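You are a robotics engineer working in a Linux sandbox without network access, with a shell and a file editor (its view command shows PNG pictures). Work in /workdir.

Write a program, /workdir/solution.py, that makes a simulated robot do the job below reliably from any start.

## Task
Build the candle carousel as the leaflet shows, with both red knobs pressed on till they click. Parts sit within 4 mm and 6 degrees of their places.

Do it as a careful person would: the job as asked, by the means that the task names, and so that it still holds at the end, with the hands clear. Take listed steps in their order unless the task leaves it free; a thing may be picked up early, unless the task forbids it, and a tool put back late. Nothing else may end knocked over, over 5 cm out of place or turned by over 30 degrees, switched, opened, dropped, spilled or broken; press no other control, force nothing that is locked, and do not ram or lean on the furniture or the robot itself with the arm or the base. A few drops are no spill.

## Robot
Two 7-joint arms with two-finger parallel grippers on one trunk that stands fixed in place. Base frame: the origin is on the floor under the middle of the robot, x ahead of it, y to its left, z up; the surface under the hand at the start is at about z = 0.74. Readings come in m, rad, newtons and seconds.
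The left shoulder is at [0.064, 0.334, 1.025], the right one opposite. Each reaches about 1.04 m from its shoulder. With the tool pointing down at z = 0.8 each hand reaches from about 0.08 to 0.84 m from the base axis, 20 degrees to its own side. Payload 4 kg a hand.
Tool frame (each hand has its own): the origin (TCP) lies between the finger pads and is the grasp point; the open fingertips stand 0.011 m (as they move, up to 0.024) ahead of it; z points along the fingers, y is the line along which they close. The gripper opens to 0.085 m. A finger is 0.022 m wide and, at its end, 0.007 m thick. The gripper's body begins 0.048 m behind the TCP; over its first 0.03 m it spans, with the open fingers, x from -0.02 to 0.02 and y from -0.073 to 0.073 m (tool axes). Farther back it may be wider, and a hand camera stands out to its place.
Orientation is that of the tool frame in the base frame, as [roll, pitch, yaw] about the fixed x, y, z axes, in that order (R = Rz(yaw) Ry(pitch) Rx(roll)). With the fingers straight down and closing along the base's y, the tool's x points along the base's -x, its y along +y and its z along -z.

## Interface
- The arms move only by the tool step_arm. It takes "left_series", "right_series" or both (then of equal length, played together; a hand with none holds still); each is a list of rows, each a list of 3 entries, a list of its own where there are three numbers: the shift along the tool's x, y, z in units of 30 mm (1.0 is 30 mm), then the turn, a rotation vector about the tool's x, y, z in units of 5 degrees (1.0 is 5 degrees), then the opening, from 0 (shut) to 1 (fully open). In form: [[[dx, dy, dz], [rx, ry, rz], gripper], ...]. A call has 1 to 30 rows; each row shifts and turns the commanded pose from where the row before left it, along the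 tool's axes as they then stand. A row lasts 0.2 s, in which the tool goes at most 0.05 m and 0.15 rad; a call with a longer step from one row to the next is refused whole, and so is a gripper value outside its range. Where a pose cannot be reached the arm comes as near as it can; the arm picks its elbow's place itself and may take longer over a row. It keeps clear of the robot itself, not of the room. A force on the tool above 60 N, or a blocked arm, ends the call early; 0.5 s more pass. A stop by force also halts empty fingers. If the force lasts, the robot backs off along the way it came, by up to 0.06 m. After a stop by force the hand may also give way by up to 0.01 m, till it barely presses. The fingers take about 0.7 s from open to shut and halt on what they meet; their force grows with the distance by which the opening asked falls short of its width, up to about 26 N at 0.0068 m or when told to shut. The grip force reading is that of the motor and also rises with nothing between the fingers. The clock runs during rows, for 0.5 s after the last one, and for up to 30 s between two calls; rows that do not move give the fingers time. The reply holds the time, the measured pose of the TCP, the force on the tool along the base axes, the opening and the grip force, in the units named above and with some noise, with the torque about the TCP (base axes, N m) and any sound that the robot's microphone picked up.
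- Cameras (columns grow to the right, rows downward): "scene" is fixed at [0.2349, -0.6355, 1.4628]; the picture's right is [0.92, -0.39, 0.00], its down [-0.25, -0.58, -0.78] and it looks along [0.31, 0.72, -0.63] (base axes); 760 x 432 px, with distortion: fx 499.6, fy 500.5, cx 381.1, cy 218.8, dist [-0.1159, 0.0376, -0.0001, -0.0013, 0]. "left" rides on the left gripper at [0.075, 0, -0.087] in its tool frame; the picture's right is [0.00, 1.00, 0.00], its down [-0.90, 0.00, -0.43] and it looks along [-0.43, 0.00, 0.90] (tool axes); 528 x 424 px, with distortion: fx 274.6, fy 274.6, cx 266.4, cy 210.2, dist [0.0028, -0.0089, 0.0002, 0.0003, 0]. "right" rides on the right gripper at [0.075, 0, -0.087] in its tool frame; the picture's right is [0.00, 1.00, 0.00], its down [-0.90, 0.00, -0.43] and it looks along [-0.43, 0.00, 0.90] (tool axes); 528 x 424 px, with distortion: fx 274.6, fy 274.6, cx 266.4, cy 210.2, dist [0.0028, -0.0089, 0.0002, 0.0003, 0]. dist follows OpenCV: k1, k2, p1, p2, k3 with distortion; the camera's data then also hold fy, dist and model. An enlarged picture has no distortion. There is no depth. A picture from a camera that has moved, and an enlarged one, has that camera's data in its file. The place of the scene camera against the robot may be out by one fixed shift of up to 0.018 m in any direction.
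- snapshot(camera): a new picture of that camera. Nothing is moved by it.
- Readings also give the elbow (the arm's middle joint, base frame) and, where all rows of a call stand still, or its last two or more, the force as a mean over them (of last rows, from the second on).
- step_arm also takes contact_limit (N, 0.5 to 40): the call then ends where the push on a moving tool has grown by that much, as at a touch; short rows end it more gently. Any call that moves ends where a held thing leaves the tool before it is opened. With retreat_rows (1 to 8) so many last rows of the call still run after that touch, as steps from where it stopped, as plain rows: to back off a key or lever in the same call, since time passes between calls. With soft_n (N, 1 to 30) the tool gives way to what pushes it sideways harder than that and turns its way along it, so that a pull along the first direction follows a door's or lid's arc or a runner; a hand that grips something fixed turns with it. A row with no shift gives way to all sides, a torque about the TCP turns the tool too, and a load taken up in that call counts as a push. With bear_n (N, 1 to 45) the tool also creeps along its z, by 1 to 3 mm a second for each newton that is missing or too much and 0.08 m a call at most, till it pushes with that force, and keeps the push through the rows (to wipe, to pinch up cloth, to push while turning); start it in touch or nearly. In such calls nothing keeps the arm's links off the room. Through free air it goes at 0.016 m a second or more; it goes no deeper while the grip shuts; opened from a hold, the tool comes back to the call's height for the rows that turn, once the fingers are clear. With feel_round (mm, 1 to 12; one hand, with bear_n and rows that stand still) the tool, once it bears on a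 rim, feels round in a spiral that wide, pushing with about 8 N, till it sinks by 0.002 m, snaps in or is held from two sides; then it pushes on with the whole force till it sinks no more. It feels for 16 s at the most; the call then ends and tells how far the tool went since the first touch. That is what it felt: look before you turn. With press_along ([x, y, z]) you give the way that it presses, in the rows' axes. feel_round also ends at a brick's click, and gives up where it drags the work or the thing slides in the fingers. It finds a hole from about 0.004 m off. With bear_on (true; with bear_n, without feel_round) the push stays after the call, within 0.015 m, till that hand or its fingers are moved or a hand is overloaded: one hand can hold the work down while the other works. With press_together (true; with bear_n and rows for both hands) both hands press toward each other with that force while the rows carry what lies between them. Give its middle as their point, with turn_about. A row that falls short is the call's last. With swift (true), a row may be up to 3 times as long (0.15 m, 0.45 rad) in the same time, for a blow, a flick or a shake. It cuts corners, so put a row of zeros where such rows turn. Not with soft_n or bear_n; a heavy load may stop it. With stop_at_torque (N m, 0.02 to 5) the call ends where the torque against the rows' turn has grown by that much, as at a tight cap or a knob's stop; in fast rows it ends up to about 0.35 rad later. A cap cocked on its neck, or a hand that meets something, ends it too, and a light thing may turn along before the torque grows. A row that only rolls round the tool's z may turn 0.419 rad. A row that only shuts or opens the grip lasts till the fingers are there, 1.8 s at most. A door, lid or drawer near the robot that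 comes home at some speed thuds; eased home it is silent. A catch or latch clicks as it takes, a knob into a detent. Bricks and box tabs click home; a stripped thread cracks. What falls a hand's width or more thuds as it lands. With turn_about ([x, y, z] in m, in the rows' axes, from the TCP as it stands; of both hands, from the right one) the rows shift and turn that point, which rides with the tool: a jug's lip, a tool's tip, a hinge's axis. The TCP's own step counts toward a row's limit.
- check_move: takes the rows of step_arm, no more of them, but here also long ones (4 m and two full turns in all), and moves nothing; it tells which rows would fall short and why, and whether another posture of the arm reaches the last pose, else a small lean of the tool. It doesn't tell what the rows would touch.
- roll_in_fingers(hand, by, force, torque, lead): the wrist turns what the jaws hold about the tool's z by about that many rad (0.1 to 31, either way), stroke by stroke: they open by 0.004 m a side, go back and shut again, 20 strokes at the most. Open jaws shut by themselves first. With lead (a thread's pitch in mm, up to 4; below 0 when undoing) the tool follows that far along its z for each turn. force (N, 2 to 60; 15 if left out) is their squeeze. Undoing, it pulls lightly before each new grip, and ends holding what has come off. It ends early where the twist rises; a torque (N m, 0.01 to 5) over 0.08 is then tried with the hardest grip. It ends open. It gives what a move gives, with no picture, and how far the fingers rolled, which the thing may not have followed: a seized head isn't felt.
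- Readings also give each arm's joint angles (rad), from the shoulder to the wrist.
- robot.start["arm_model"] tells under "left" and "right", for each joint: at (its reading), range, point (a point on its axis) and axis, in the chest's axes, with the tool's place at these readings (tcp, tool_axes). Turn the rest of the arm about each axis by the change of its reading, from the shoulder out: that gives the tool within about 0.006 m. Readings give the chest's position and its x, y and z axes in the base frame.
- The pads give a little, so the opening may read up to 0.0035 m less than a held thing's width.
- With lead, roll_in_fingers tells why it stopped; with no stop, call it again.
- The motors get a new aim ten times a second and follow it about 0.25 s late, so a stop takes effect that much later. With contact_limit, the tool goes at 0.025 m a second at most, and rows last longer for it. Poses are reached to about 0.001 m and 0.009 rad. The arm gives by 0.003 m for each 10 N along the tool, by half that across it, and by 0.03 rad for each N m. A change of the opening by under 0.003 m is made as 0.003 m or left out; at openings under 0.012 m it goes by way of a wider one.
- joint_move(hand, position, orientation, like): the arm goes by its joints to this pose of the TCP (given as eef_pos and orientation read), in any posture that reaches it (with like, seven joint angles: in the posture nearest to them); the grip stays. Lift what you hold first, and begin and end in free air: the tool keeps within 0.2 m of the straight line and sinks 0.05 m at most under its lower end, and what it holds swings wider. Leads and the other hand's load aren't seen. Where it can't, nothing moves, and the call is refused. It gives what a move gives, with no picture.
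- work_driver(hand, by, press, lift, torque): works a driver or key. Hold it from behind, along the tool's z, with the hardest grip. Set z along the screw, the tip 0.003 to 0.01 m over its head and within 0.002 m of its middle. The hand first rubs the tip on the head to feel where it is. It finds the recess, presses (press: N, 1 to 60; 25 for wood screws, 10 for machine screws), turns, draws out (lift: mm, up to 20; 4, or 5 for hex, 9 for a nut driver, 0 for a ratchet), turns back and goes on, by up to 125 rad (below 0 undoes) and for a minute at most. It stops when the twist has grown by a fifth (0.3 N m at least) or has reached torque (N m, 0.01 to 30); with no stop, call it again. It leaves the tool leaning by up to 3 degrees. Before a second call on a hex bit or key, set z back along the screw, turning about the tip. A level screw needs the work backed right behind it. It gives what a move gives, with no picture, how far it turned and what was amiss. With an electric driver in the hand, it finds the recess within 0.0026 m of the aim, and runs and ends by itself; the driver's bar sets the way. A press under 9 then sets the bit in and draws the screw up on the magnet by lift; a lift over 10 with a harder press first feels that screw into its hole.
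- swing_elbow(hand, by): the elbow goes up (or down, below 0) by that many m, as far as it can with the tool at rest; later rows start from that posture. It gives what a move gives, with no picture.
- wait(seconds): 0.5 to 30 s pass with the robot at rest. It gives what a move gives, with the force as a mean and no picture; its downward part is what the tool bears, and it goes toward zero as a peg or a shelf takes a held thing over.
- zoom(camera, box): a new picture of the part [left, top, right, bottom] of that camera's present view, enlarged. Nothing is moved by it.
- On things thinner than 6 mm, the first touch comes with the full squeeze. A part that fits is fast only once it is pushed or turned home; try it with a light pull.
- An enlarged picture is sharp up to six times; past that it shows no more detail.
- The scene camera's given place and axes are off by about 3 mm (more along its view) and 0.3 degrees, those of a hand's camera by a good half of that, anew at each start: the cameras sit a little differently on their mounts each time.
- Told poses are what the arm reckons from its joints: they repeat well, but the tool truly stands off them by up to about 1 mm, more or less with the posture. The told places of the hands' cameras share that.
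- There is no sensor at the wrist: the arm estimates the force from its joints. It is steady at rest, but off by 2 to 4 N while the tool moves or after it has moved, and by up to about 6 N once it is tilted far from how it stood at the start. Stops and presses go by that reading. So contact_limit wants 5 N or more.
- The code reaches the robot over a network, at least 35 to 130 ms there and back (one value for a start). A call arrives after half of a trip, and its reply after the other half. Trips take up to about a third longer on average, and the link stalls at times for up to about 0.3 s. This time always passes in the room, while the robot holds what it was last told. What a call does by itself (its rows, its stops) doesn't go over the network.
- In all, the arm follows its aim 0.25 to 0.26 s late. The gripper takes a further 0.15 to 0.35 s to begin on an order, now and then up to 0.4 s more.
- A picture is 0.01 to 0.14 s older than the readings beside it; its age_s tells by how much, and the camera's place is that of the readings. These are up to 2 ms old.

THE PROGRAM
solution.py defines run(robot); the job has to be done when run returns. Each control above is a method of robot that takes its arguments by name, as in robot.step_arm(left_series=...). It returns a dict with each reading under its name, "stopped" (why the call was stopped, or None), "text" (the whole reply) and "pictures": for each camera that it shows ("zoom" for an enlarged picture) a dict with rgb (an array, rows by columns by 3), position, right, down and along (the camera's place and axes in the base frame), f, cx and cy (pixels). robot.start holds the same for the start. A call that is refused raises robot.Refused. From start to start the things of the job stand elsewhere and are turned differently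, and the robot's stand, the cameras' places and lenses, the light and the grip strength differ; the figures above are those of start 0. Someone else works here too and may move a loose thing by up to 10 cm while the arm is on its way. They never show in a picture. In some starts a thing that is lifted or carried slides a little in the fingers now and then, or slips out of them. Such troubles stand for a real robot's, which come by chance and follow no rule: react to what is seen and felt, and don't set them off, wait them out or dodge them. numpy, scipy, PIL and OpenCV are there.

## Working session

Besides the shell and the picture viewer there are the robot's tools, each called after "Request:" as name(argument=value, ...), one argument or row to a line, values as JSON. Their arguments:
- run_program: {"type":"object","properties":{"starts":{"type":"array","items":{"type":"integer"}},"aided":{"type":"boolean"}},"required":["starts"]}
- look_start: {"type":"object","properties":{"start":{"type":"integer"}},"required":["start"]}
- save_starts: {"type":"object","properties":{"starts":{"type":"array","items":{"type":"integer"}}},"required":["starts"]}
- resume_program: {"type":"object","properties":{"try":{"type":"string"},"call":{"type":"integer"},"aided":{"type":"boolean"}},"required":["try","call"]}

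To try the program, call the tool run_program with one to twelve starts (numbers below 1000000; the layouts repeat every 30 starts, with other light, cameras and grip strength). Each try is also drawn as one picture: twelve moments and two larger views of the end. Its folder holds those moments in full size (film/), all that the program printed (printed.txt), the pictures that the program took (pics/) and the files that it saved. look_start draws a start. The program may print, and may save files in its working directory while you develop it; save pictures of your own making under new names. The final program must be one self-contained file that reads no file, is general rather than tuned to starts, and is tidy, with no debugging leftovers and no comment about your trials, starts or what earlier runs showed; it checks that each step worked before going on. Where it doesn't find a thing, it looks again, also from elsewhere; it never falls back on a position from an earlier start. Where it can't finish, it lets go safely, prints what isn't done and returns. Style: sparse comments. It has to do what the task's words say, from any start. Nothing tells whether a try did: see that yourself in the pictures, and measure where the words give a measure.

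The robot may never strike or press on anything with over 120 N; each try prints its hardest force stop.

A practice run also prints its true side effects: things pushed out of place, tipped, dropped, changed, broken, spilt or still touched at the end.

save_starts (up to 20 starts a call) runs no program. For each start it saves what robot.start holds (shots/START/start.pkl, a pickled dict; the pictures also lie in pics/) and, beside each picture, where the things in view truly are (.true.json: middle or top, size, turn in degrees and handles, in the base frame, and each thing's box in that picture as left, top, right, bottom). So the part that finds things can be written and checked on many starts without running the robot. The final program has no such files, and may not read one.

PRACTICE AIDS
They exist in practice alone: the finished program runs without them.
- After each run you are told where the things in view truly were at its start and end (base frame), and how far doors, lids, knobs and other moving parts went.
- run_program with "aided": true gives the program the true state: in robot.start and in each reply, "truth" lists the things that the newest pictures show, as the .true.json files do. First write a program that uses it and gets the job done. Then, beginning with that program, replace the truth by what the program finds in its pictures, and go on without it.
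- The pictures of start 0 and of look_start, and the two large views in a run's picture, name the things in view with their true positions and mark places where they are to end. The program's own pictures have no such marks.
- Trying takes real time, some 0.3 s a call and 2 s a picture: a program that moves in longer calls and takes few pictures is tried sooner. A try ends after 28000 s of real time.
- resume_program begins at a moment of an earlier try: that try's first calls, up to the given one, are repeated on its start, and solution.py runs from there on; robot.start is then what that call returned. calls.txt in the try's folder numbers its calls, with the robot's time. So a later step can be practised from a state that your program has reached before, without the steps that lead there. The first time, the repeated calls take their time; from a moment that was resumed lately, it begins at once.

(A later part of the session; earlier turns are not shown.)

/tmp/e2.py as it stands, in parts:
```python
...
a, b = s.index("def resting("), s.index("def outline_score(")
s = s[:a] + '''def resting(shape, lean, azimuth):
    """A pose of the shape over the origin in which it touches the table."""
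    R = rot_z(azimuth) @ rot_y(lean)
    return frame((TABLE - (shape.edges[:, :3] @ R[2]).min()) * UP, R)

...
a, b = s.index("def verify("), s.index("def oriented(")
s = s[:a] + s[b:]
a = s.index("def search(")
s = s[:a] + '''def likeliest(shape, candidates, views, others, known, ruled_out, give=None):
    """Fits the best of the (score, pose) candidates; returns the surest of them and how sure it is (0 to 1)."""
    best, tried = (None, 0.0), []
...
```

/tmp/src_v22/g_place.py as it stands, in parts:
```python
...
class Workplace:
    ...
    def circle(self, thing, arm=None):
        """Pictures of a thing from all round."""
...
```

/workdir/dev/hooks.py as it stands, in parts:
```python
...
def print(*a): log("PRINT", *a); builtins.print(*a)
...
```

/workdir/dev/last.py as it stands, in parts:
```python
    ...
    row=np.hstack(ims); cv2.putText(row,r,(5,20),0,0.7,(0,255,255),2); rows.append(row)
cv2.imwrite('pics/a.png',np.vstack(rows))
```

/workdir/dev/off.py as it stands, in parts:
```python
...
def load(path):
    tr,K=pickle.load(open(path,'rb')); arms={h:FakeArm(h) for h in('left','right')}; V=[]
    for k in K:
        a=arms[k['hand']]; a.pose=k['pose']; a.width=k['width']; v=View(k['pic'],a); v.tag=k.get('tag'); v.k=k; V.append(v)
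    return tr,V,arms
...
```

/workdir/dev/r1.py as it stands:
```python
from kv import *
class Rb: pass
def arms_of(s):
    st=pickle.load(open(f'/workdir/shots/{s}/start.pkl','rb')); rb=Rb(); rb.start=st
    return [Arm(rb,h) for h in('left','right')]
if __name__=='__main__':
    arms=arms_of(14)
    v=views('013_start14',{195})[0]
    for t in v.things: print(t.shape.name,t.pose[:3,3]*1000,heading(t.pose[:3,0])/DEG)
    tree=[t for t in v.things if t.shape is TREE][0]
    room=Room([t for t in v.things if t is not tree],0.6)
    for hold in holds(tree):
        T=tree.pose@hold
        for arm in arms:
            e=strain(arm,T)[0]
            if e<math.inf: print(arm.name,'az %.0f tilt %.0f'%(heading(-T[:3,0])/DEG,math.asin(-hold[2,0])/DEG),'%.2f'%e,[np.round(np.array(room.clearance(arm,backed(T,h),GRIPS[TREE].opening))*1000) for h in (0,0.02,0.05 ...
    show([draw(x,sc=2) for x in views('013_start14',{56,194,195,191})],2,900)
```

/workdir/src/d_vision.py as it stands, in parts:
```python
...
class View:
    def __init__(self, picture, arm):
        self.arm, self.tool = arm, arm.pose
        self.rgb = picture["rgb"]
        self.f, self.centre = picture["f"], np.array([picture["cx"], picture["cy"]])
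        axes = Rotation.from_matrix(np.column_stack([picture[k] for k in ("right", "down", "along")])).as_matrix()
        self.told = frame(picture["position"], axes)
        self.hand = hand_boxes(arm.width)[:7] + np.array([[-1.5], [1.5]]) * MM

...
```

View /workdir/runs/031_start25/film.png

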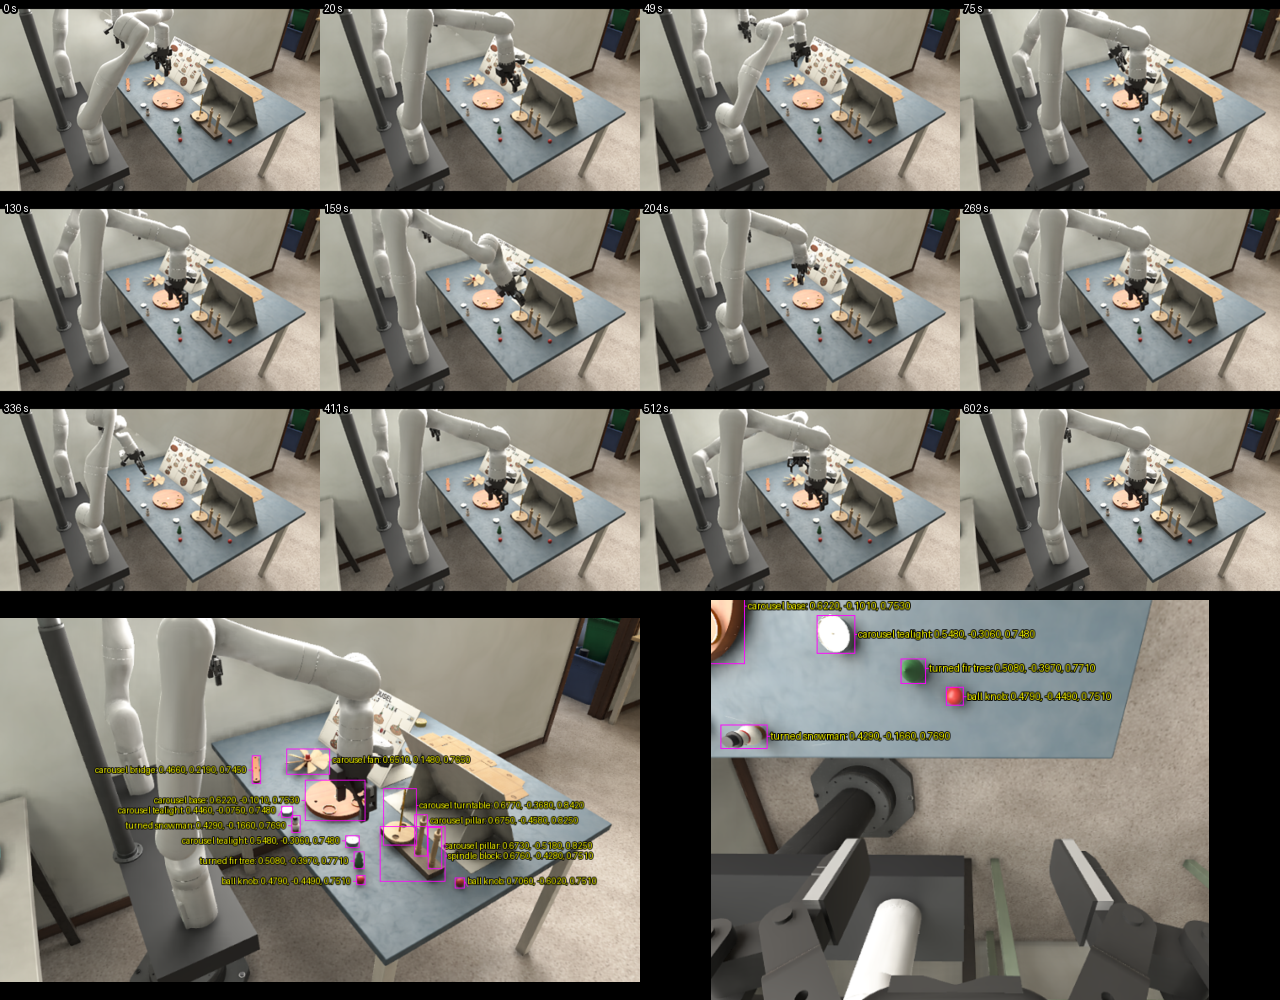

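```bash
cd /workdir; cp solution.py /tmp/solution_final1.py; cp -r src /tmp/src_v23; awk '{printf "%s:%s:%s ", $1,$2,substr($4,1,2)}' runs/031_start25/calls.txt | cut -c1-4500
```

```text
1:3.6:st 2:4.5:sw 3:8.7:st 4:12.1:st 5:14.2:sw 6:18.5:st 7:20.3:st 8:21.3:st 9:21.4:zo 10:21.5:zo 11:24.1:st 12:25.1:st 13:25.2:zo 14:25.3:zo 15:28.4:st 16:29.4:st 17:31.2:st 18:32.2:st 19:32.3:zo 20:32.4:zo 21:35.2:st 22:35.3:zo 23:35.4:zo 24:40.9:st 25:44.1:st 26:45.1:st 27:45.2:zo 28:48.8:st 29:48.9:zo 30:51.9:st 31:52.0:zo 32:58.7:st 33:61.7:st 34:62.7:st 35:62.8:zo 36:65.8:st 37:66.8:st 38:66.9:zo 39:70.7:st 40:74.9:st 41:75.0:zo 42:78.6:st 43:79.6:st 44:79.7:zo 45:82.8:st 46:83.0:zo 47:89.7:st 48:92.7:st 49:92.8:zo 50:95.8:st 51:96.8:st 52:96.9:zo 53:129.9:st 54:130.9:st 55:131.1:zo 56:131.2:zo 57:134.0:st 58:135.0:st 59:135.1:zo 60:135.2:zo 61:139.0:st 62:141.5:st 63:142.5:st 64:142.6:zo 65:142.7:zo 66:145.5:st 67:146.5:st 68:146.6:zo 69:146.7:zo 70:158.5:st 71:159.5:st 72:159.6:zo 73:159.7:zo 74:162.6:st 75:163.6:st 76:163.7:zo 77:163.8:zo 78:166.4:st 79:168.3:st 80:169.3:st 81:169.4:zo 82:169.5:zo 83:172.3:st 84:173.3:st 85:173.4:zo 86:173.5:zo 87:176.6:st 88:177.6:st 89:179.4:st 90:180.5:st 91:180.6:zo 92:180.7:zo 93:183.3:st 94:183.4:zo 95:183.5:zo 96:187.9:st 97:188.0:zo 98:191.6:st 99:192.6:st 100:192.7:zo 101:195.8:st 102:196.8:st 103:196.9:zo 104:203.5:st 105:206.5:st 106:206.6:zo 107:209.6:st 108:209.7:zo 109:213.4:st 110:214.4:st 111:218.6:st 112:218.7:zo 113:222.3:st 114:222.4:zo 115:225.5:st 116:225.6:zo 117:232.2:st 118:235.2:st 119:236.2:st 120:236.3:zo 121:239.3:st 122:239.4:zo 123:268.7:st 124:268.8:zo 125:268.9:zo 126:271.8:st 127:271.9:zo 128:272.0:zo 129:275.8:st 130:276.9:st 131:279.3:st 132:280.3:st 133:280.4:zo 134:280.5:zo 135:283.3:st 136:284.4:st 137:284.4:zo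 138:284.6:zo 139:296.8:st 140:297.9:st 141:298.0:zo 142:298.1:zo 143:300.9:st 144:301.9:st 145:302.0:zo 146:302.1:zo 147:304.8:st 148:305.8:st 149:307.6:st 150:308.6:st 151:308.7:zo 152:308.8:zo 153:311.4:st 154:312.4:st 155:312.6:zo 156:312.7:zo 157:315.7:st 158:316.7:st 159:318.5:st 160:319.5:st 161:319.6:zo 162:319.8:zo 163:322.5:st 164:323.5:st 165:323.6:zo 166:323.7:zo 167:328.0:st 168:329.0:st 169:329.1:zo 170:332.8:st 171:332.9:zo 172:335.9:st 173:336.9:st 174:337.0:zo 175:343.6:st 176:346.6:st 177:346.7:zo 178:349.8:st 179:350.8:st 180:350.9:zo 181:354.6:st 182:355.6:st 183:359.8:st 184:360.8:st 185:360.9:zo 186:364.5:st 187:364.6:zo 188:367.6:st 189:367.7:zo 190:374.4:st 191:377.4:st 192:377.5:zo 193:380.5:st 194:380.6:zo 195:411.4:st 196:413.9:jo 197:415.9:st 198:416.9:st 199:417.0:zo 200:417.1:zo 201:420.0:st 202:421.0:st 203:421.1:zo 204:421.2:zo 205:425.1:st 206:426.1:st 207:428.5:st 208:429.5:st 209:429.6:zo 210:429.7:zo 211:432.7:st 212:433.7:st 213:433.8:zo 214:433.9:zo 215:445.7:st 216:445.8:zo 217:445.9:zo 218:448.8:st 219:448.9:zo 220:449.0:zo 221:451.6:st 222:452.6:st 223:454.5:st 224:454.6:zo 225:454.7:zo 226:457.3:st 227:458.3:st 228:458.4:zo 229:458.5:zo 230:461.6:st 231:463.4:st 232:463.5:zo 233:463.6:zo 234:466.2:st 235:466.3:zo 236:466.4:zo 237:471.9:st 238:475.1:st 239:475.2:zo 240:478.9:st 241:479.9:st 242:480.0:zo 243:483.0:st 244:484.0:st 245:484.1:zo 246:490.8:st 247:493.8:st 248:494.8:st 249:494.9:zo 250:497.9:st 251:498.9:st 252:499.0:zo 253:502.7:st 254:503.7:st 255:508.0:st 256:508.1:zo 257:511.7:st 258:512.7:st 259:512.8:zo 260:515.8:st 261:516.8:st 262:516.9:zo 263:523.5:st 264:526.6:st 265:527.6:st 266:527.7:zo 267:530.7:st 268:530.8:zo 269:563.9:st 270:564.0:zo 271:564.2:zo 272:567.0:st 273:568.1:st 274:568.1:zo 275:568.3:zo 276:572.1:st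 277:573.1:st 278:575.5:st 279:576.5:st 280:576.6:zo 281:576.8:zo 282:579.6:st 283:580.6:st 284:580.7:zo 285:580.8:zo 286:594.0:st 287:594.1:zo 288:594.2:zo 289:597.0:st 290:598.0:st 291:598.1:zo 292:598.2:zo 293:600.9:st 294:601.9:st 
```

```bash
cd /workdir && ls runs/031_start25/pics | head -30 | tr '\n' ' '; cat runs/031_start25/pics/011_zoom.json 2>/dev/null | head -c 900; cat > dev/top.py <<'E'
import cv2, numpy as np, glob, json, sys
def top(run, n=8):
    fs=sorted(glob.glob(f'runs/{run}/pics/*_zoom.png'))[:n]
    X,Y=np.meshgrid(np.arange(1.0,0.25,-0.002),np.arange(1.0,-1.0,-0.002),indexing='ij')
    P=np.dstack([X,Y,0*X+0.74]); out=np.zeros(P.shape,np.float32); w=np.zeros(X.shape,np.float32)
    for f in fs:
        j=json.load(open(f[:-3]+'json')); im=cv2.imread(f)
        R=np.column_stack([j[k] for k in ('right','down','along')]); Q=(P-j['position'])@R
        uv=(j['f']*Q[...,:2]/Q[...,2:]+[j['cx'],j['cy']]).astype(np.float32)
        ok=(Q[...,2]>0)&(uv>0).all(-1)&(uv<[im.shape[1]-1,im.shape[0]-1]).all(-1)
        out+=cv2.remap(im,uv,None,1)*ok[...,None]; w+=ok
    out=(out/np.maximum(w,1)[...,None]).astype(np.uint8)
    for y in np.arange(-0.8,0.81,0.2):
        u=int((1-y)/0.002); cv2.line(out,(u,0),(u,400),(0,255,255),1); cv2.putText(out,'%.1f'%y,(u+2,14),0,0.5,(0,255,255),1)
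    cv2.putText(out,run,(5,365),0,0.6,(0,255,255),2)
    return out
cv2.imwrite('pics/a.png',np.vstack([top(r) for r in sys.argv[1:]]))
E
python3 dev/top.py 031_start25 030_start23 031_start27 031_start28
```

```text
000_left.json 000_left.png 000_right.json 000_right.png 000_scene.json 000_scene.png 012_zoom.json 012_zoom.png 013_zoom.json 013_zoom.png 016_zoom.json 016_zoom.png 017_zoom.json 017_zoom.png 024_zoom.json 024_zoom.png 025_zoom.json 025_zoom.png 027_zoom.json 027_zoom.png 028_zoom.json 028_zoom.png 033_zoom.json 033_zoom.png 036_zoom.json 036_zoom.png 038_zoom.json 038_zoom.png 043_zoom.json 043_zoom.png 
```

View /workdir/pics/a.png

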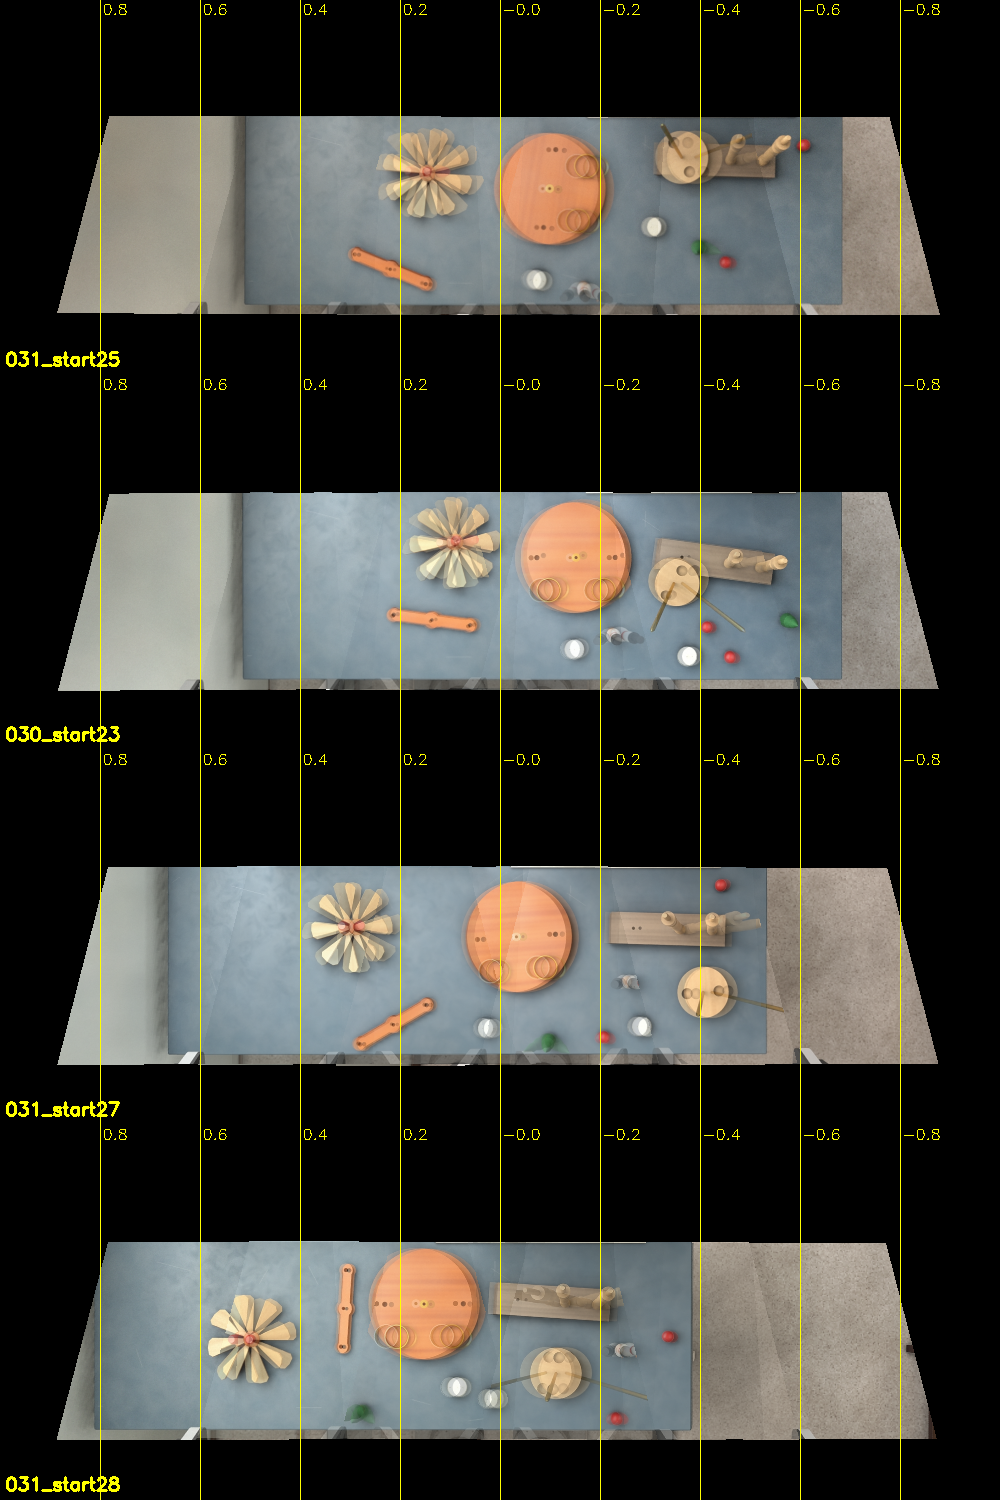

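```bash
cd /workdir && python3 - <<'E'
import cv2, numpy as np, json
rows=[]
for run in ('031_start25','030_start23','031_start27'):
    ims=[]
    for cam in ('left','scene'):
        f=f'runs/{run}/pics/000_{cam}.png'; j=json.load(open(f[:-3]+'json')); im=cv2.imread(f)
        if cam=='left': print(run, j['position'], j['along'])
        R=np.column_stack([j[k] for k in ('right','down','along')])
        im=cv2.resize(im,None,fx=1,fy=1)
        for y,c in ((0.515,(0,0,255)),(0.6,(0,255,255)),(0.665,(0,255,0)),(0.75,(255,0,0))):
            P=np.linspace([-0.5,y,0],[3,y,0],300); Q=(P-j['position'])@R; Q=Q[(Q[:,2]>0.1)&(np.abs(Q[:,:2]/Q[:,2:])<1.1).all(1)]
            if len(Q):
                uv=cv2.projectPoints(Q,np.zeros(3),np.zeros(3),np.array([[j['f'],0,j['cx']],[0,j.get('fy',j['f']),j['cy']],[0,0,1.]]),np.array(j.get('dist',[0]*5),float))[0][:,0]
                for p in uv[::2]: cv2.circle(im,tuple(int(v) for v in p),1,c,-1)
        ims.append(cv2.resize(im,(int(im.shape[1]*424/im.shape[0]),424)))
    row=np.hstack(ims); rows.append(np.pad(row,((0,0),(0,1400-row.shape[1]),(0,0))))
cv2.imwrite('pics/a.png',np.vstack(rows))
E
```

```text
031_start25 [0.3495, 0.1763, 1.1785] [0.4288, 0.0014, -0.9034]
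030_start23 [0.4638, 0.0725, 1.1769] [0.4316, 0.0006, -0.9021]
031_start27 [0.3638, 0.1379, 1.1713] [0.4313, -0.0013, -0.9023]
```

View /workdir/pics/a.png

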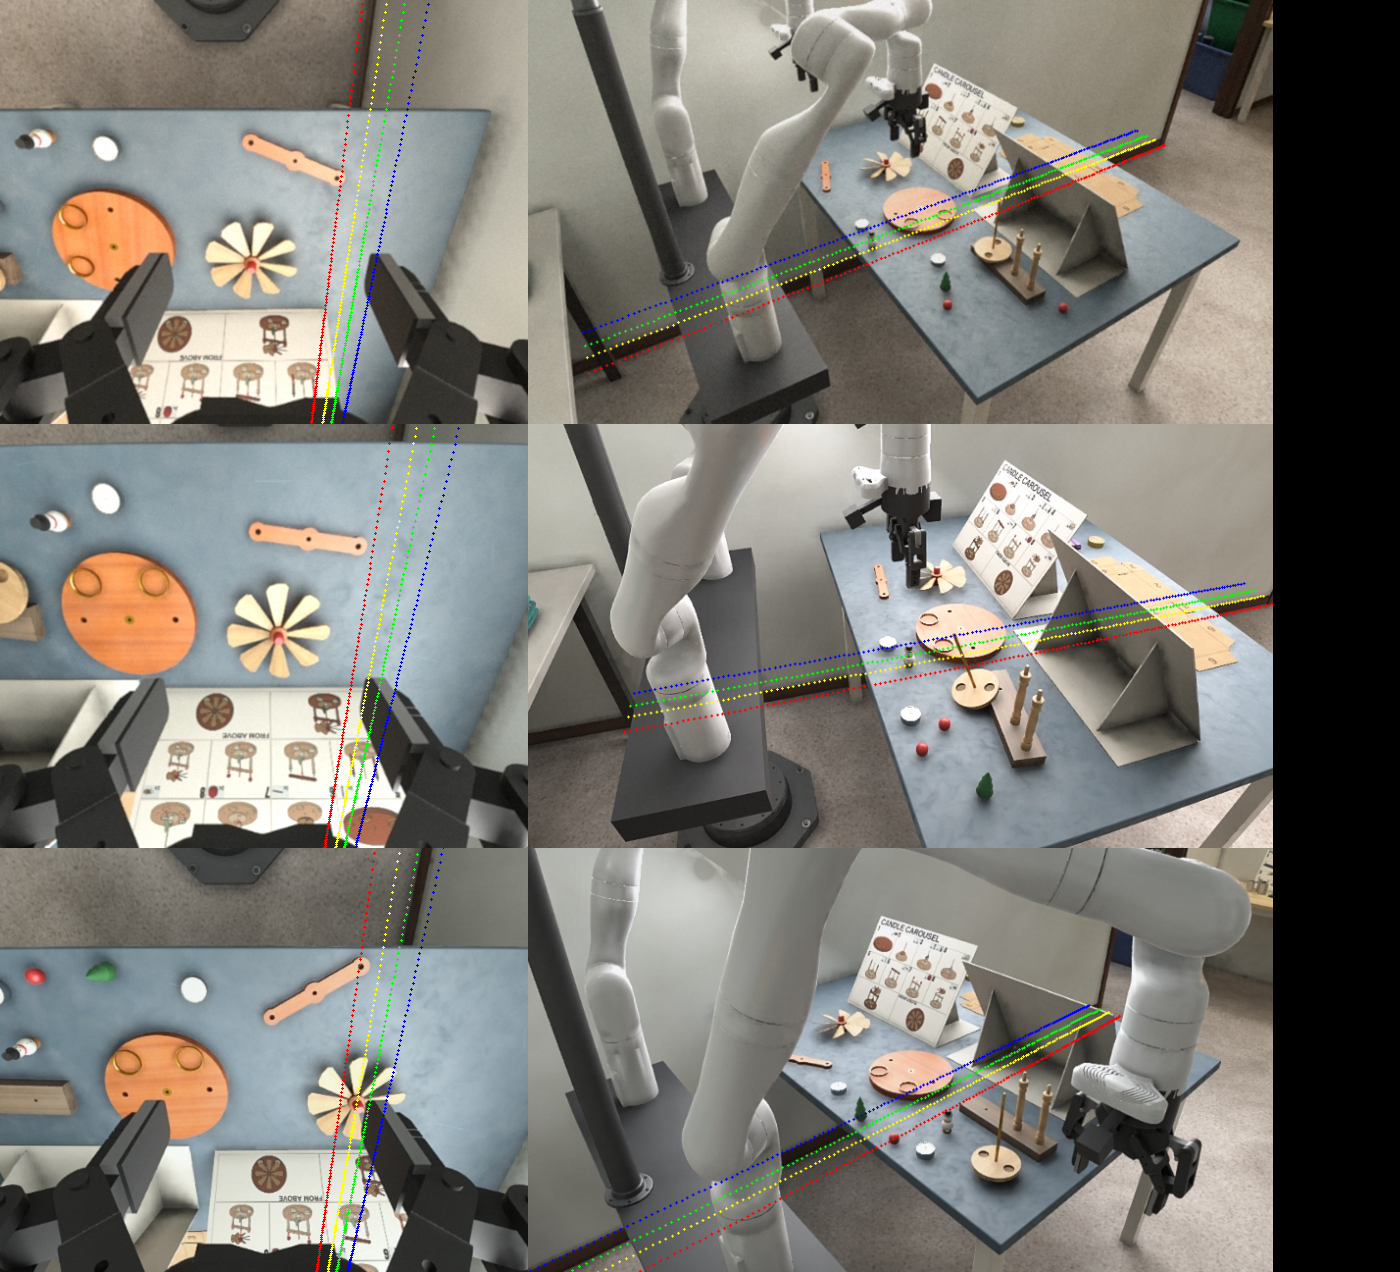

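```bash
cd /workdir && ls dev; cat dev/r9.py; cat dev/r5.py | head -70; cat dev/v2.py
```

```text
hooks.py
k0.py
k1.py
k2.py
k3.py
kv.py
last.py
lib0.py
log.py
m1.py
mk.py
n2.py
o1.py
o10.py
o11.py
o2.py
o3.py
o4.py
o5.py
o6.py
o7.py
o8.py
o9.py
off.py
p1.py
p2.py
pfit.py
q1.py
r1.py
r10.py
r2.py
r3.py
r4.py
r5.log
r5.py
r5b.log
r6.py
r7.py
r9.py
rect.py
s1.py
s2.py
s3.py
s4.py
s5.py
s6.py
s7.py
s8.py
s9.py
t1.py
t2.py
t3.py
t4.py
t5.py
t6.py
top.py
u1.py
u2.py
u3.py
v1.py
v2.py
v3.py
v4.py
v5.py
v6.py
v7.py
v8.py
w1.py
x_post.py
x_press.py
x_tea.py
from u1 import *
from r4 import arms_of,Sim
for run,sh,near in (('026_start62',SNOWMAN,[.6,.14,.8]),('026_start66',KNOB,[.74,-.07,.75]),('025_start49',SNOWMAN,[.6,0,.8])):
    K=[k for k in keep(run) if k['tag']=='circle'][-6:]; vs=[view_of(k) for k in K]; v=vs[-1]; things=v.things; arms=arms_of(0)
    part=min([t for t in things if t.shape is sh],key=lambda t:norm(t.middle-near))
    if sh is KNOB: part.pose=with_lean(part,vs,[t for t in things if t is not part]).pose
    S=Sim(arms,v.built,things[len(v.built):],0.75); t0=time.time()
    for a in arms: a.commanded=S.parking(a)
    place=min(map(frame,PLACES[sh]),key=lambda T:norm((S.base.pose@T)[:3,3]-near))
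    print(run,report(part,vs),S.attempt(part,place),S.log,'%.0fs'%(time.time()-t0),flush=True)
from r4 import *
import q1
def stage(s,upto):
    arms,things=q1.layout(s); things=[Thing(SH[t.shape.name],t.pose) for t in things]
    base=[t for t in things if t.shape is BASE][0]
    if not any(t.shape is TURNTABLE for t in things): return None,None
    S=Sim(arms_of(s),[base],[t for t in things if t is not base],max(0.62,max(t.points[:,1].max() for t in things)+0.04))
    for sh,pl in PLACES.items():
        if sh is upto: return S,pl
        for p in pl:
            if S.parts(sh): t=S.parts(sh)[0]; t.pose=base.pose@frame(np.array(p)+(sh in FIGURES)*FOOT*UP); S.loose.remove(t); S.built.append(t)
def case(seed,it):
    rng=np.random.default_rng([seed,it])
    sh,lean=[(PILLAR,90),(TURNTABLE,107),(TREE,103),(SNOWMAN,95),(KNOB,rng.uniform(75,110)),(KNOB,170),(TEALIGHT,90),(KNOB,0)][it%8]
    on=(it//8)%2
    s=int(rng.integers(20)); S,pl=stage(s,sh)
    if not S or not S.parts(sh) or not S.parts(BLOCK): return
    p=S.parts(sh)[0]; o=p.pose[:3,3].copy(); tree=S.room(p,*([S.base] if on else [])).tree
    for _ in range(2999):
        T=resting(sh,lean*DEG,rng.uniform(0,6.3)); c=o+rng.uniform()*(S.base.middle-o)+rng.normal(size=3)*0.05
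        if on: c=S.base.middle+level(rng.uniform(0,6.3))*rng.uniform(0.0,0.095); T=shifted(T,BASE_TOP*UP)
        p.pose=shifted(T,(c-apply(T,sh.middle*UP))*[1,1,0]); Q=p.points
        d=tree.query(Q)[0].min()
        if on and d>0.003 and Q[:,0].max()<0.77 and (sh is not TURNTABLE or norm((p.at(0.02)-S.base.middle)[:2])<0.09): break
        if not on and d>0.004 and Q[:,0].min()>0.4 and Q[:,0].max()<0.76 and norm((p.middle-S.base.middle)[:2])>0.11 and (abs(apply(inverse(S.parts(BLOCK)[0].pose),p.middle))[:2]>[.115,.03]).any(): break
    else: return
    return S,p,frame(pl[int(rng.integers(len(pl)))]),'%d %s %.0f %s s%d %s az%.0f gap%.0f'%(it,sh.name,lean,'ON' if on else 'table',s,(p.middle*1000).round(),heading(p.pose[:3,2])/DEG,d*1000)
if __name__=='__main__':
    its=eval(sys.argv[2]); 
    for it in (range(its) if isinstance(its,int) else its):
        c=case(int(sys.argv[1]),it)
        if c:
            S,p,place,text=c; t0=time.time(); r=S.attempt(p,place)
            print(text,r,S.log[:5],'%.0fs'%(time.time()-t0),flush=True)
from u1 import *
def W_of(vs):
    W=Workplace.__new__(Workplace); W.arms=[]; W.ruled_out=[]; W.read_table([v for v in vs if v.tag=='overview']); return W
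if __name__=='__main__':
  runs=sorted(glob.glob('/workdir/runs/01[57]_*/keep.pkl')+glob.glob('/workdir/runs/02[12]_*/keep.pkl'))[int(sys.argv[1])::2]
  for f in runs:
    run=f.split('/')[3]; K=keep(run); vs=[view_of(k) for k in K[:8]]; del K; W=W_of(vs); out=[]; found=[]; t0=time.time()
    for sh in (BASE,)+KIT:
        t,s=W.search(sh,vs,found).laid_out()
        if t:
            mid=t.at(t.shape.edges[:,2].max()/2); x=truth_of(vs,sh,mid); e=norm(mid-x['centre'])*1000 if x else -1
            found.append(t)
        out.append('%s %.2f%s'%(sh.name[:3],s,'' if t and (e<8 or sh is TURNTABLE) else '!'))
    print(run[:3],run[9:],*out,'%.0fs'%(time.time()-t0),flush=True)
```

```bash
cd /workdir && cat dev/r4.py dev/q1.py dev/u1.py | cut -c1-260; ls shots | tr '\n' ' '
```

```text
from r1 import *
import io,contextlib
class Sim(Builder):
    def __init__(s,arms,built,loose,edge=0.62):
        s.arms,s.built,s.loose,s.edge,s.block_moved,s.fast,s.tried,s.failures,s.log=arms,built,loose,edge,False,[],[],[],[]
        s.turntable=[t for t in built+loose if t.shape is TURNTABLE][0]
    def carry(s,part,move,carrier,local,entry):
        arm=move.arm; h=move.hold; T=part.pose@h.pose; s.tried.append(move)
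        arm.opening=h.opening; arm.commanded=s.parking(arm); arm.width=arm.opening
        s.room().route(arm,s.above(part,T),CRUISE)
        arm.commanded=shifted(backed(T,0.015),0.02*UP); arm.width=h.width
        G=carrier.pose@local@h.pose
        s.room(part).route(arm,shifted(G,(entry+0.022)*UP),arm.commanded[2,3],apply(inverse(h.pose),part.shape.skin[::3,:3]))
        s.log.append('%s %s %.0f>%.0f h%.0f w%.0f c%.1f'%('seat' if carrier is not FLOOR else 'up' if local[2,2]>0.9 else 'lay',arm.name[0],angle(-T[:3,2],UP)/DEG,angle(-G[:3,2],UP)/DEG,h.pose[2,3]*1000,h.width*1000,h.cost))
        part.pose=carrier.pose@local; arm.commanded=s.parking(arm); arm.clicked=True
    def confirm(s,*a): pass
    def read_nose(s,*a): pass
    def read_pockets(s,*a): pass
    def grasp(s,arm,part,hold): s.log.append('slide'); arm.glide=lambda *a,**k:None
    def let_go(s,*a): pass
    def spin(s,yaw):
        r=s.riders(); s.shift(r,s.base.pose@frame(FOOT*UP,rot_z(yaw))@inverse(r[0].pose))
    def attempt(s,part,place):
        errs=[]
        for i in range(6):
            n=len(s.log)
            try: s.do_step(part,place); return 'ok'
            except Trouble as e:
                errs.append(str(e))
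                if isinstance(e,Lost): break
                if 'free way' in str(e): s.log.append('NOWAY')
        return 'FAIL '+errs[-1]
import glob,pickle,json,sys,time
exec(''.join(open(f).read() for f in sorted(glob.glob('/workdir/src/[a-f]_*.py'))))
np.set_printoptions(precision=3,suppress=True,linewidth=200)
NAMES={'carousel base':BASE,'carousel turntable':TURNTABLE,'turned fir tree':TREE,'turned snowman':SNOWMAN,'carousel pillar':PILLAR,'carousel bridge':BRIDGE,'carousel fan':FAN,'carousel tealight':TEALIGHT,'ball knob':KNOB,'spindle block':BLOCK}
class Rb: pass
def layout(s):
    st=pickle.load(open(f'/workdir/shots/{s}/start.pkl','rb')); rb=Rb(); rb.start=st
    arms=[Arm(rb,h) for h in('left','right')]
    ts={}
    for f in glob.glob(f'/workdir/shots/{s}/pics/*.true.json'):
        for t in json.load(open(f))['things']:
            if t['name'] in NAMES: ts[(t['name'],tuple(t['centre']))]=t
    things=[]
    for t in ts.values():
        sh=NAMES[t['name']]
        T=frame([*t['centre'][:2],t['foot_top_z'][0]],rot_z(t['yaw']*DEG if sh in(BASE,BLOCK,BRIDGE,FAN,SNOWMAN) else 0))
        if sh is TURNTABLE and t['tilt']>3: T[2,3]=0.74
        things.append(Thing(sh,T))
    return arms,things
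if __name__=='__main__':
  for s in map(int,sys.argv[1:]):
    arms,things=layout(s); out=[]; t0=time.time()
    base=[t for t in things if t.shape is BASE][0]
    def do(part,locals_,spins=None):
        goals=[base.pose@L@frame(R=rot_z(a)) for L in locals_ for a in GRIPS[part.shape].spins]
        room=Room([t for t in things if t is not part and not (part.shape in (SNOWMAN,TREE) and t.shape in (SNOWMAN,TREE) and t.pose[2,3]>0.76)],max(0.58,max(t.points[:,1].max() for t in things)+0.02))
        m=plan(arms,part,goals,room)
        if m is None: out.append(part.shape.name+' NONE'); part.pose=goals[0]; return
        tilt=math.asin(-m.hold[2,0])/DEG
        arm=m.arm; arm.commanded=backed(part.pose@m.hold,0.03); arm.opening=0.0
        load=apply(inverse(m.hold),part.shape.skin[::5,:3])
        try: r=room.route(arm,backed(goals[m.goal]@m.hold,GRIPS[part.shape].entry+0.02),arm.commanded[2,3],load); h='%.2f'%max(T[2,3] for T in r)
        except Trouble: h='NOROUTE'
        out.append(f'{part.shape.name[:4]} {m.arm.name[0]} {tilt:.0f} c{m.cost:.1f} {h}')
        part.pose=goals[m.goal]
    of=lambda sh: sorted([t for t in things if t.shape is sh],key=lambda t:t.pose[1,3])
    def pair(sh,L):
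        L=sorted(L,key=lambda l:(base.pose@l)[1,3]); P=list(zip(of(sh),L))
        for p,l in sorted(P,key=lambda x:-norm((base.pose@x[1]-x[0].pose)[:2,3])): do(p,[l])
    for t in of(TURNTABLE): do(t,[frame([0,0,0.007])])
    for sh,side in ((SNOWMAN,-1),(TREE,1)):
        for t in of(sh):
            do(t,[frame(R=rot_z(a))@frame([0,side*0.03,0.0285]) for a in AZIMUTHS]); t.pose=base.pose@frame([0,side*0.03,0.0285])
    pair(TEALIGHT,[frame([k*RING_X,RING_Y,0.02]) for k in(-1,1)])
    pair(PILLAR,[frame([k*POST_X,0,0.007]) for k in(-1,1)])
    for t in of(BRIDGE): do(t,[frame([0,0,0.14])])
    pair(KNOB,[frame([k*POST_X,0,0.15]) for k in(-1,1)])
    for t in of(FAN): do(t,[frame([0,0,0.171])])
    print(s,len(things),' | '.join(out),round(time.time()-t0),flush=True)
from kv import *
def truth_of(vs,shape,near):
    c=[x for v in vs for x in v.k['truth'] if NAMES.get(x['name']) is shape]
    return min(c,key=lambda x:norm(np.array(x['centre'])-near)) if c else None
def report(t,vs):
    if t is None: return 'none'
    mid=t.at(t.shape.edges[:,2].max()/2); x=truth_of(vs,t.shape,mid)
    return '%s lean %.0f az %.0f | err %s tilt %s'%((mid*1000).round(),angle(t.pose[:3,2],UP)/DEG,heading(t.pose[:3,2])/DEG,x and ((mid-x['centre'])*1000).round(1),x and x['tilt'])
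def survey_views(run,after):
    K=keep(run); out=[]
    for k in K:
        if k['n']>after:
            if k['tag'] not in('overview','circle') and out: break
            if k['tag'] in('overview','circle'):
                if k['tag']=='overview' and out and (out[-1]['tag']=='circle' or len(out)>=8): break
                out.append(k)
    return [view_of(k) for k in out]
def area_of(vs):
    W=Workplace.__new__(Workplace); ov=[v for v in vs if v.tag=='overview']; W.arms=[]; W.read_table(ov); return (0.402,0.765,W.edge-1.2,W.edge)
CASES=[('021_start45',153,TREE),('021_start46',206,PILLAR),('021_start47',88,SNOWMAN),('021_start47',261,TEALIGHT),('021_start47',302,TEALIGHT),('021_start48',105,SNOWMAN),('021_start49',139,SNOWMAN),
  ('013_start1',234,PILLAR),('017_start34',65,TURNTABLE),('017_start34',319,PILLAR),('017_start35',63,TURNTABLE),('017_start37',63,TURNTABLE),('017_start37',356,KNOB)]
def lost_one(vs,shape):
    v=vs[-1]; loose=v.things[len(v.built):]
    c=[t for t in loose if t.shape is shape]
    return min(c,key=lambda t:settle(t,vs,[])[1]) if len(c)>1 else c[0]
if __name__=='__main__':
    ims=[]
    for i,(run,after,shape) in enumerate(CASES):
        if len(sys.argv)>1 and str(i) not in sys.argv[1].split(','): continue
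        vs=survey_views(run,after); t=lost_one(vs,shape); others=[o for o in vs[-1].things if o is not t]
        area=area_of(vs)
        t0=time.time(); f0,s0=search(shape,vs,others,area,[],[]); t1=time.time(); f,s=rummage(shape,vs,others,area,[])
        print(i,run,shape.name,len(vs),'search %.2f'%s0,'rummage %.2f'%s,report(f,vs),'%.0f %.0fs'%(t1-t0,time.time()-t1),flush=True)
        if f:
            v=max(vs,key=lambda v:v.sees(f.points,others).sum()*v.f); im=draw(v,[f],others,sc=2); u=(v.project(f.middle)[0]*2).astype(int)
            r=int(max(np.ptp(v.project(f.points)[0],axis=0))*1.3)+20; im=cv2.copyMakeBorder(im,r,r,r,r,0); ims.append(cv2.resize(im[u[1]:u[1]+2*r,u[0]:u[0]+2*r],(400,400)))
    show(ims,5,360)
0 1 10 11 12 13 14 15 16 17 18 19 2 3 4 5 6 7 8 9 
```

Request:
save_starts(
  starts=[20,21,22,23,24,25,26,27,28,29],
)

```text
shots/20: start.pkl, pics/000_scene.true.json, pics/000_right.true.json, pics/000_left.true.json
shots/21: start.pkl, pics/000_scene.true.json, pics/000_right.true.json, pics/000_left.true.json
shots/22: start.pkl, pics/000_scene.true.json, pics/000_right.true.json, pics/000_left.true.json
shots/23: start.pkl, pics/000_scene.true.json, pics/000_right.true.json, pics/000_left.true.json
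shots/24: start.pkl, pics/000_scene.true.json, pics/000_right.true.json, pics/000_left.true.json
shots/25: start.pkl, pics/000_scene.true.json, pics/000_right.true.json, pics/000_left.true.json
shots/26: start.pkl, pics/000_scene.true.json, pics/000_right.true.json, pics/000_left.true.json
shots/27: start.pkl, pics/000_scene.true.json, pics/000_right.true.json, pics/000_left.true.json
shots/28: start.pkl, pics/000_scene.true.json, pics/000_right.true.json, pics/000_left.true.json
shots/29: start.pkl, pics/000_scene.true.json, pics/000_right.true.json, pics/000_left.true.json
```

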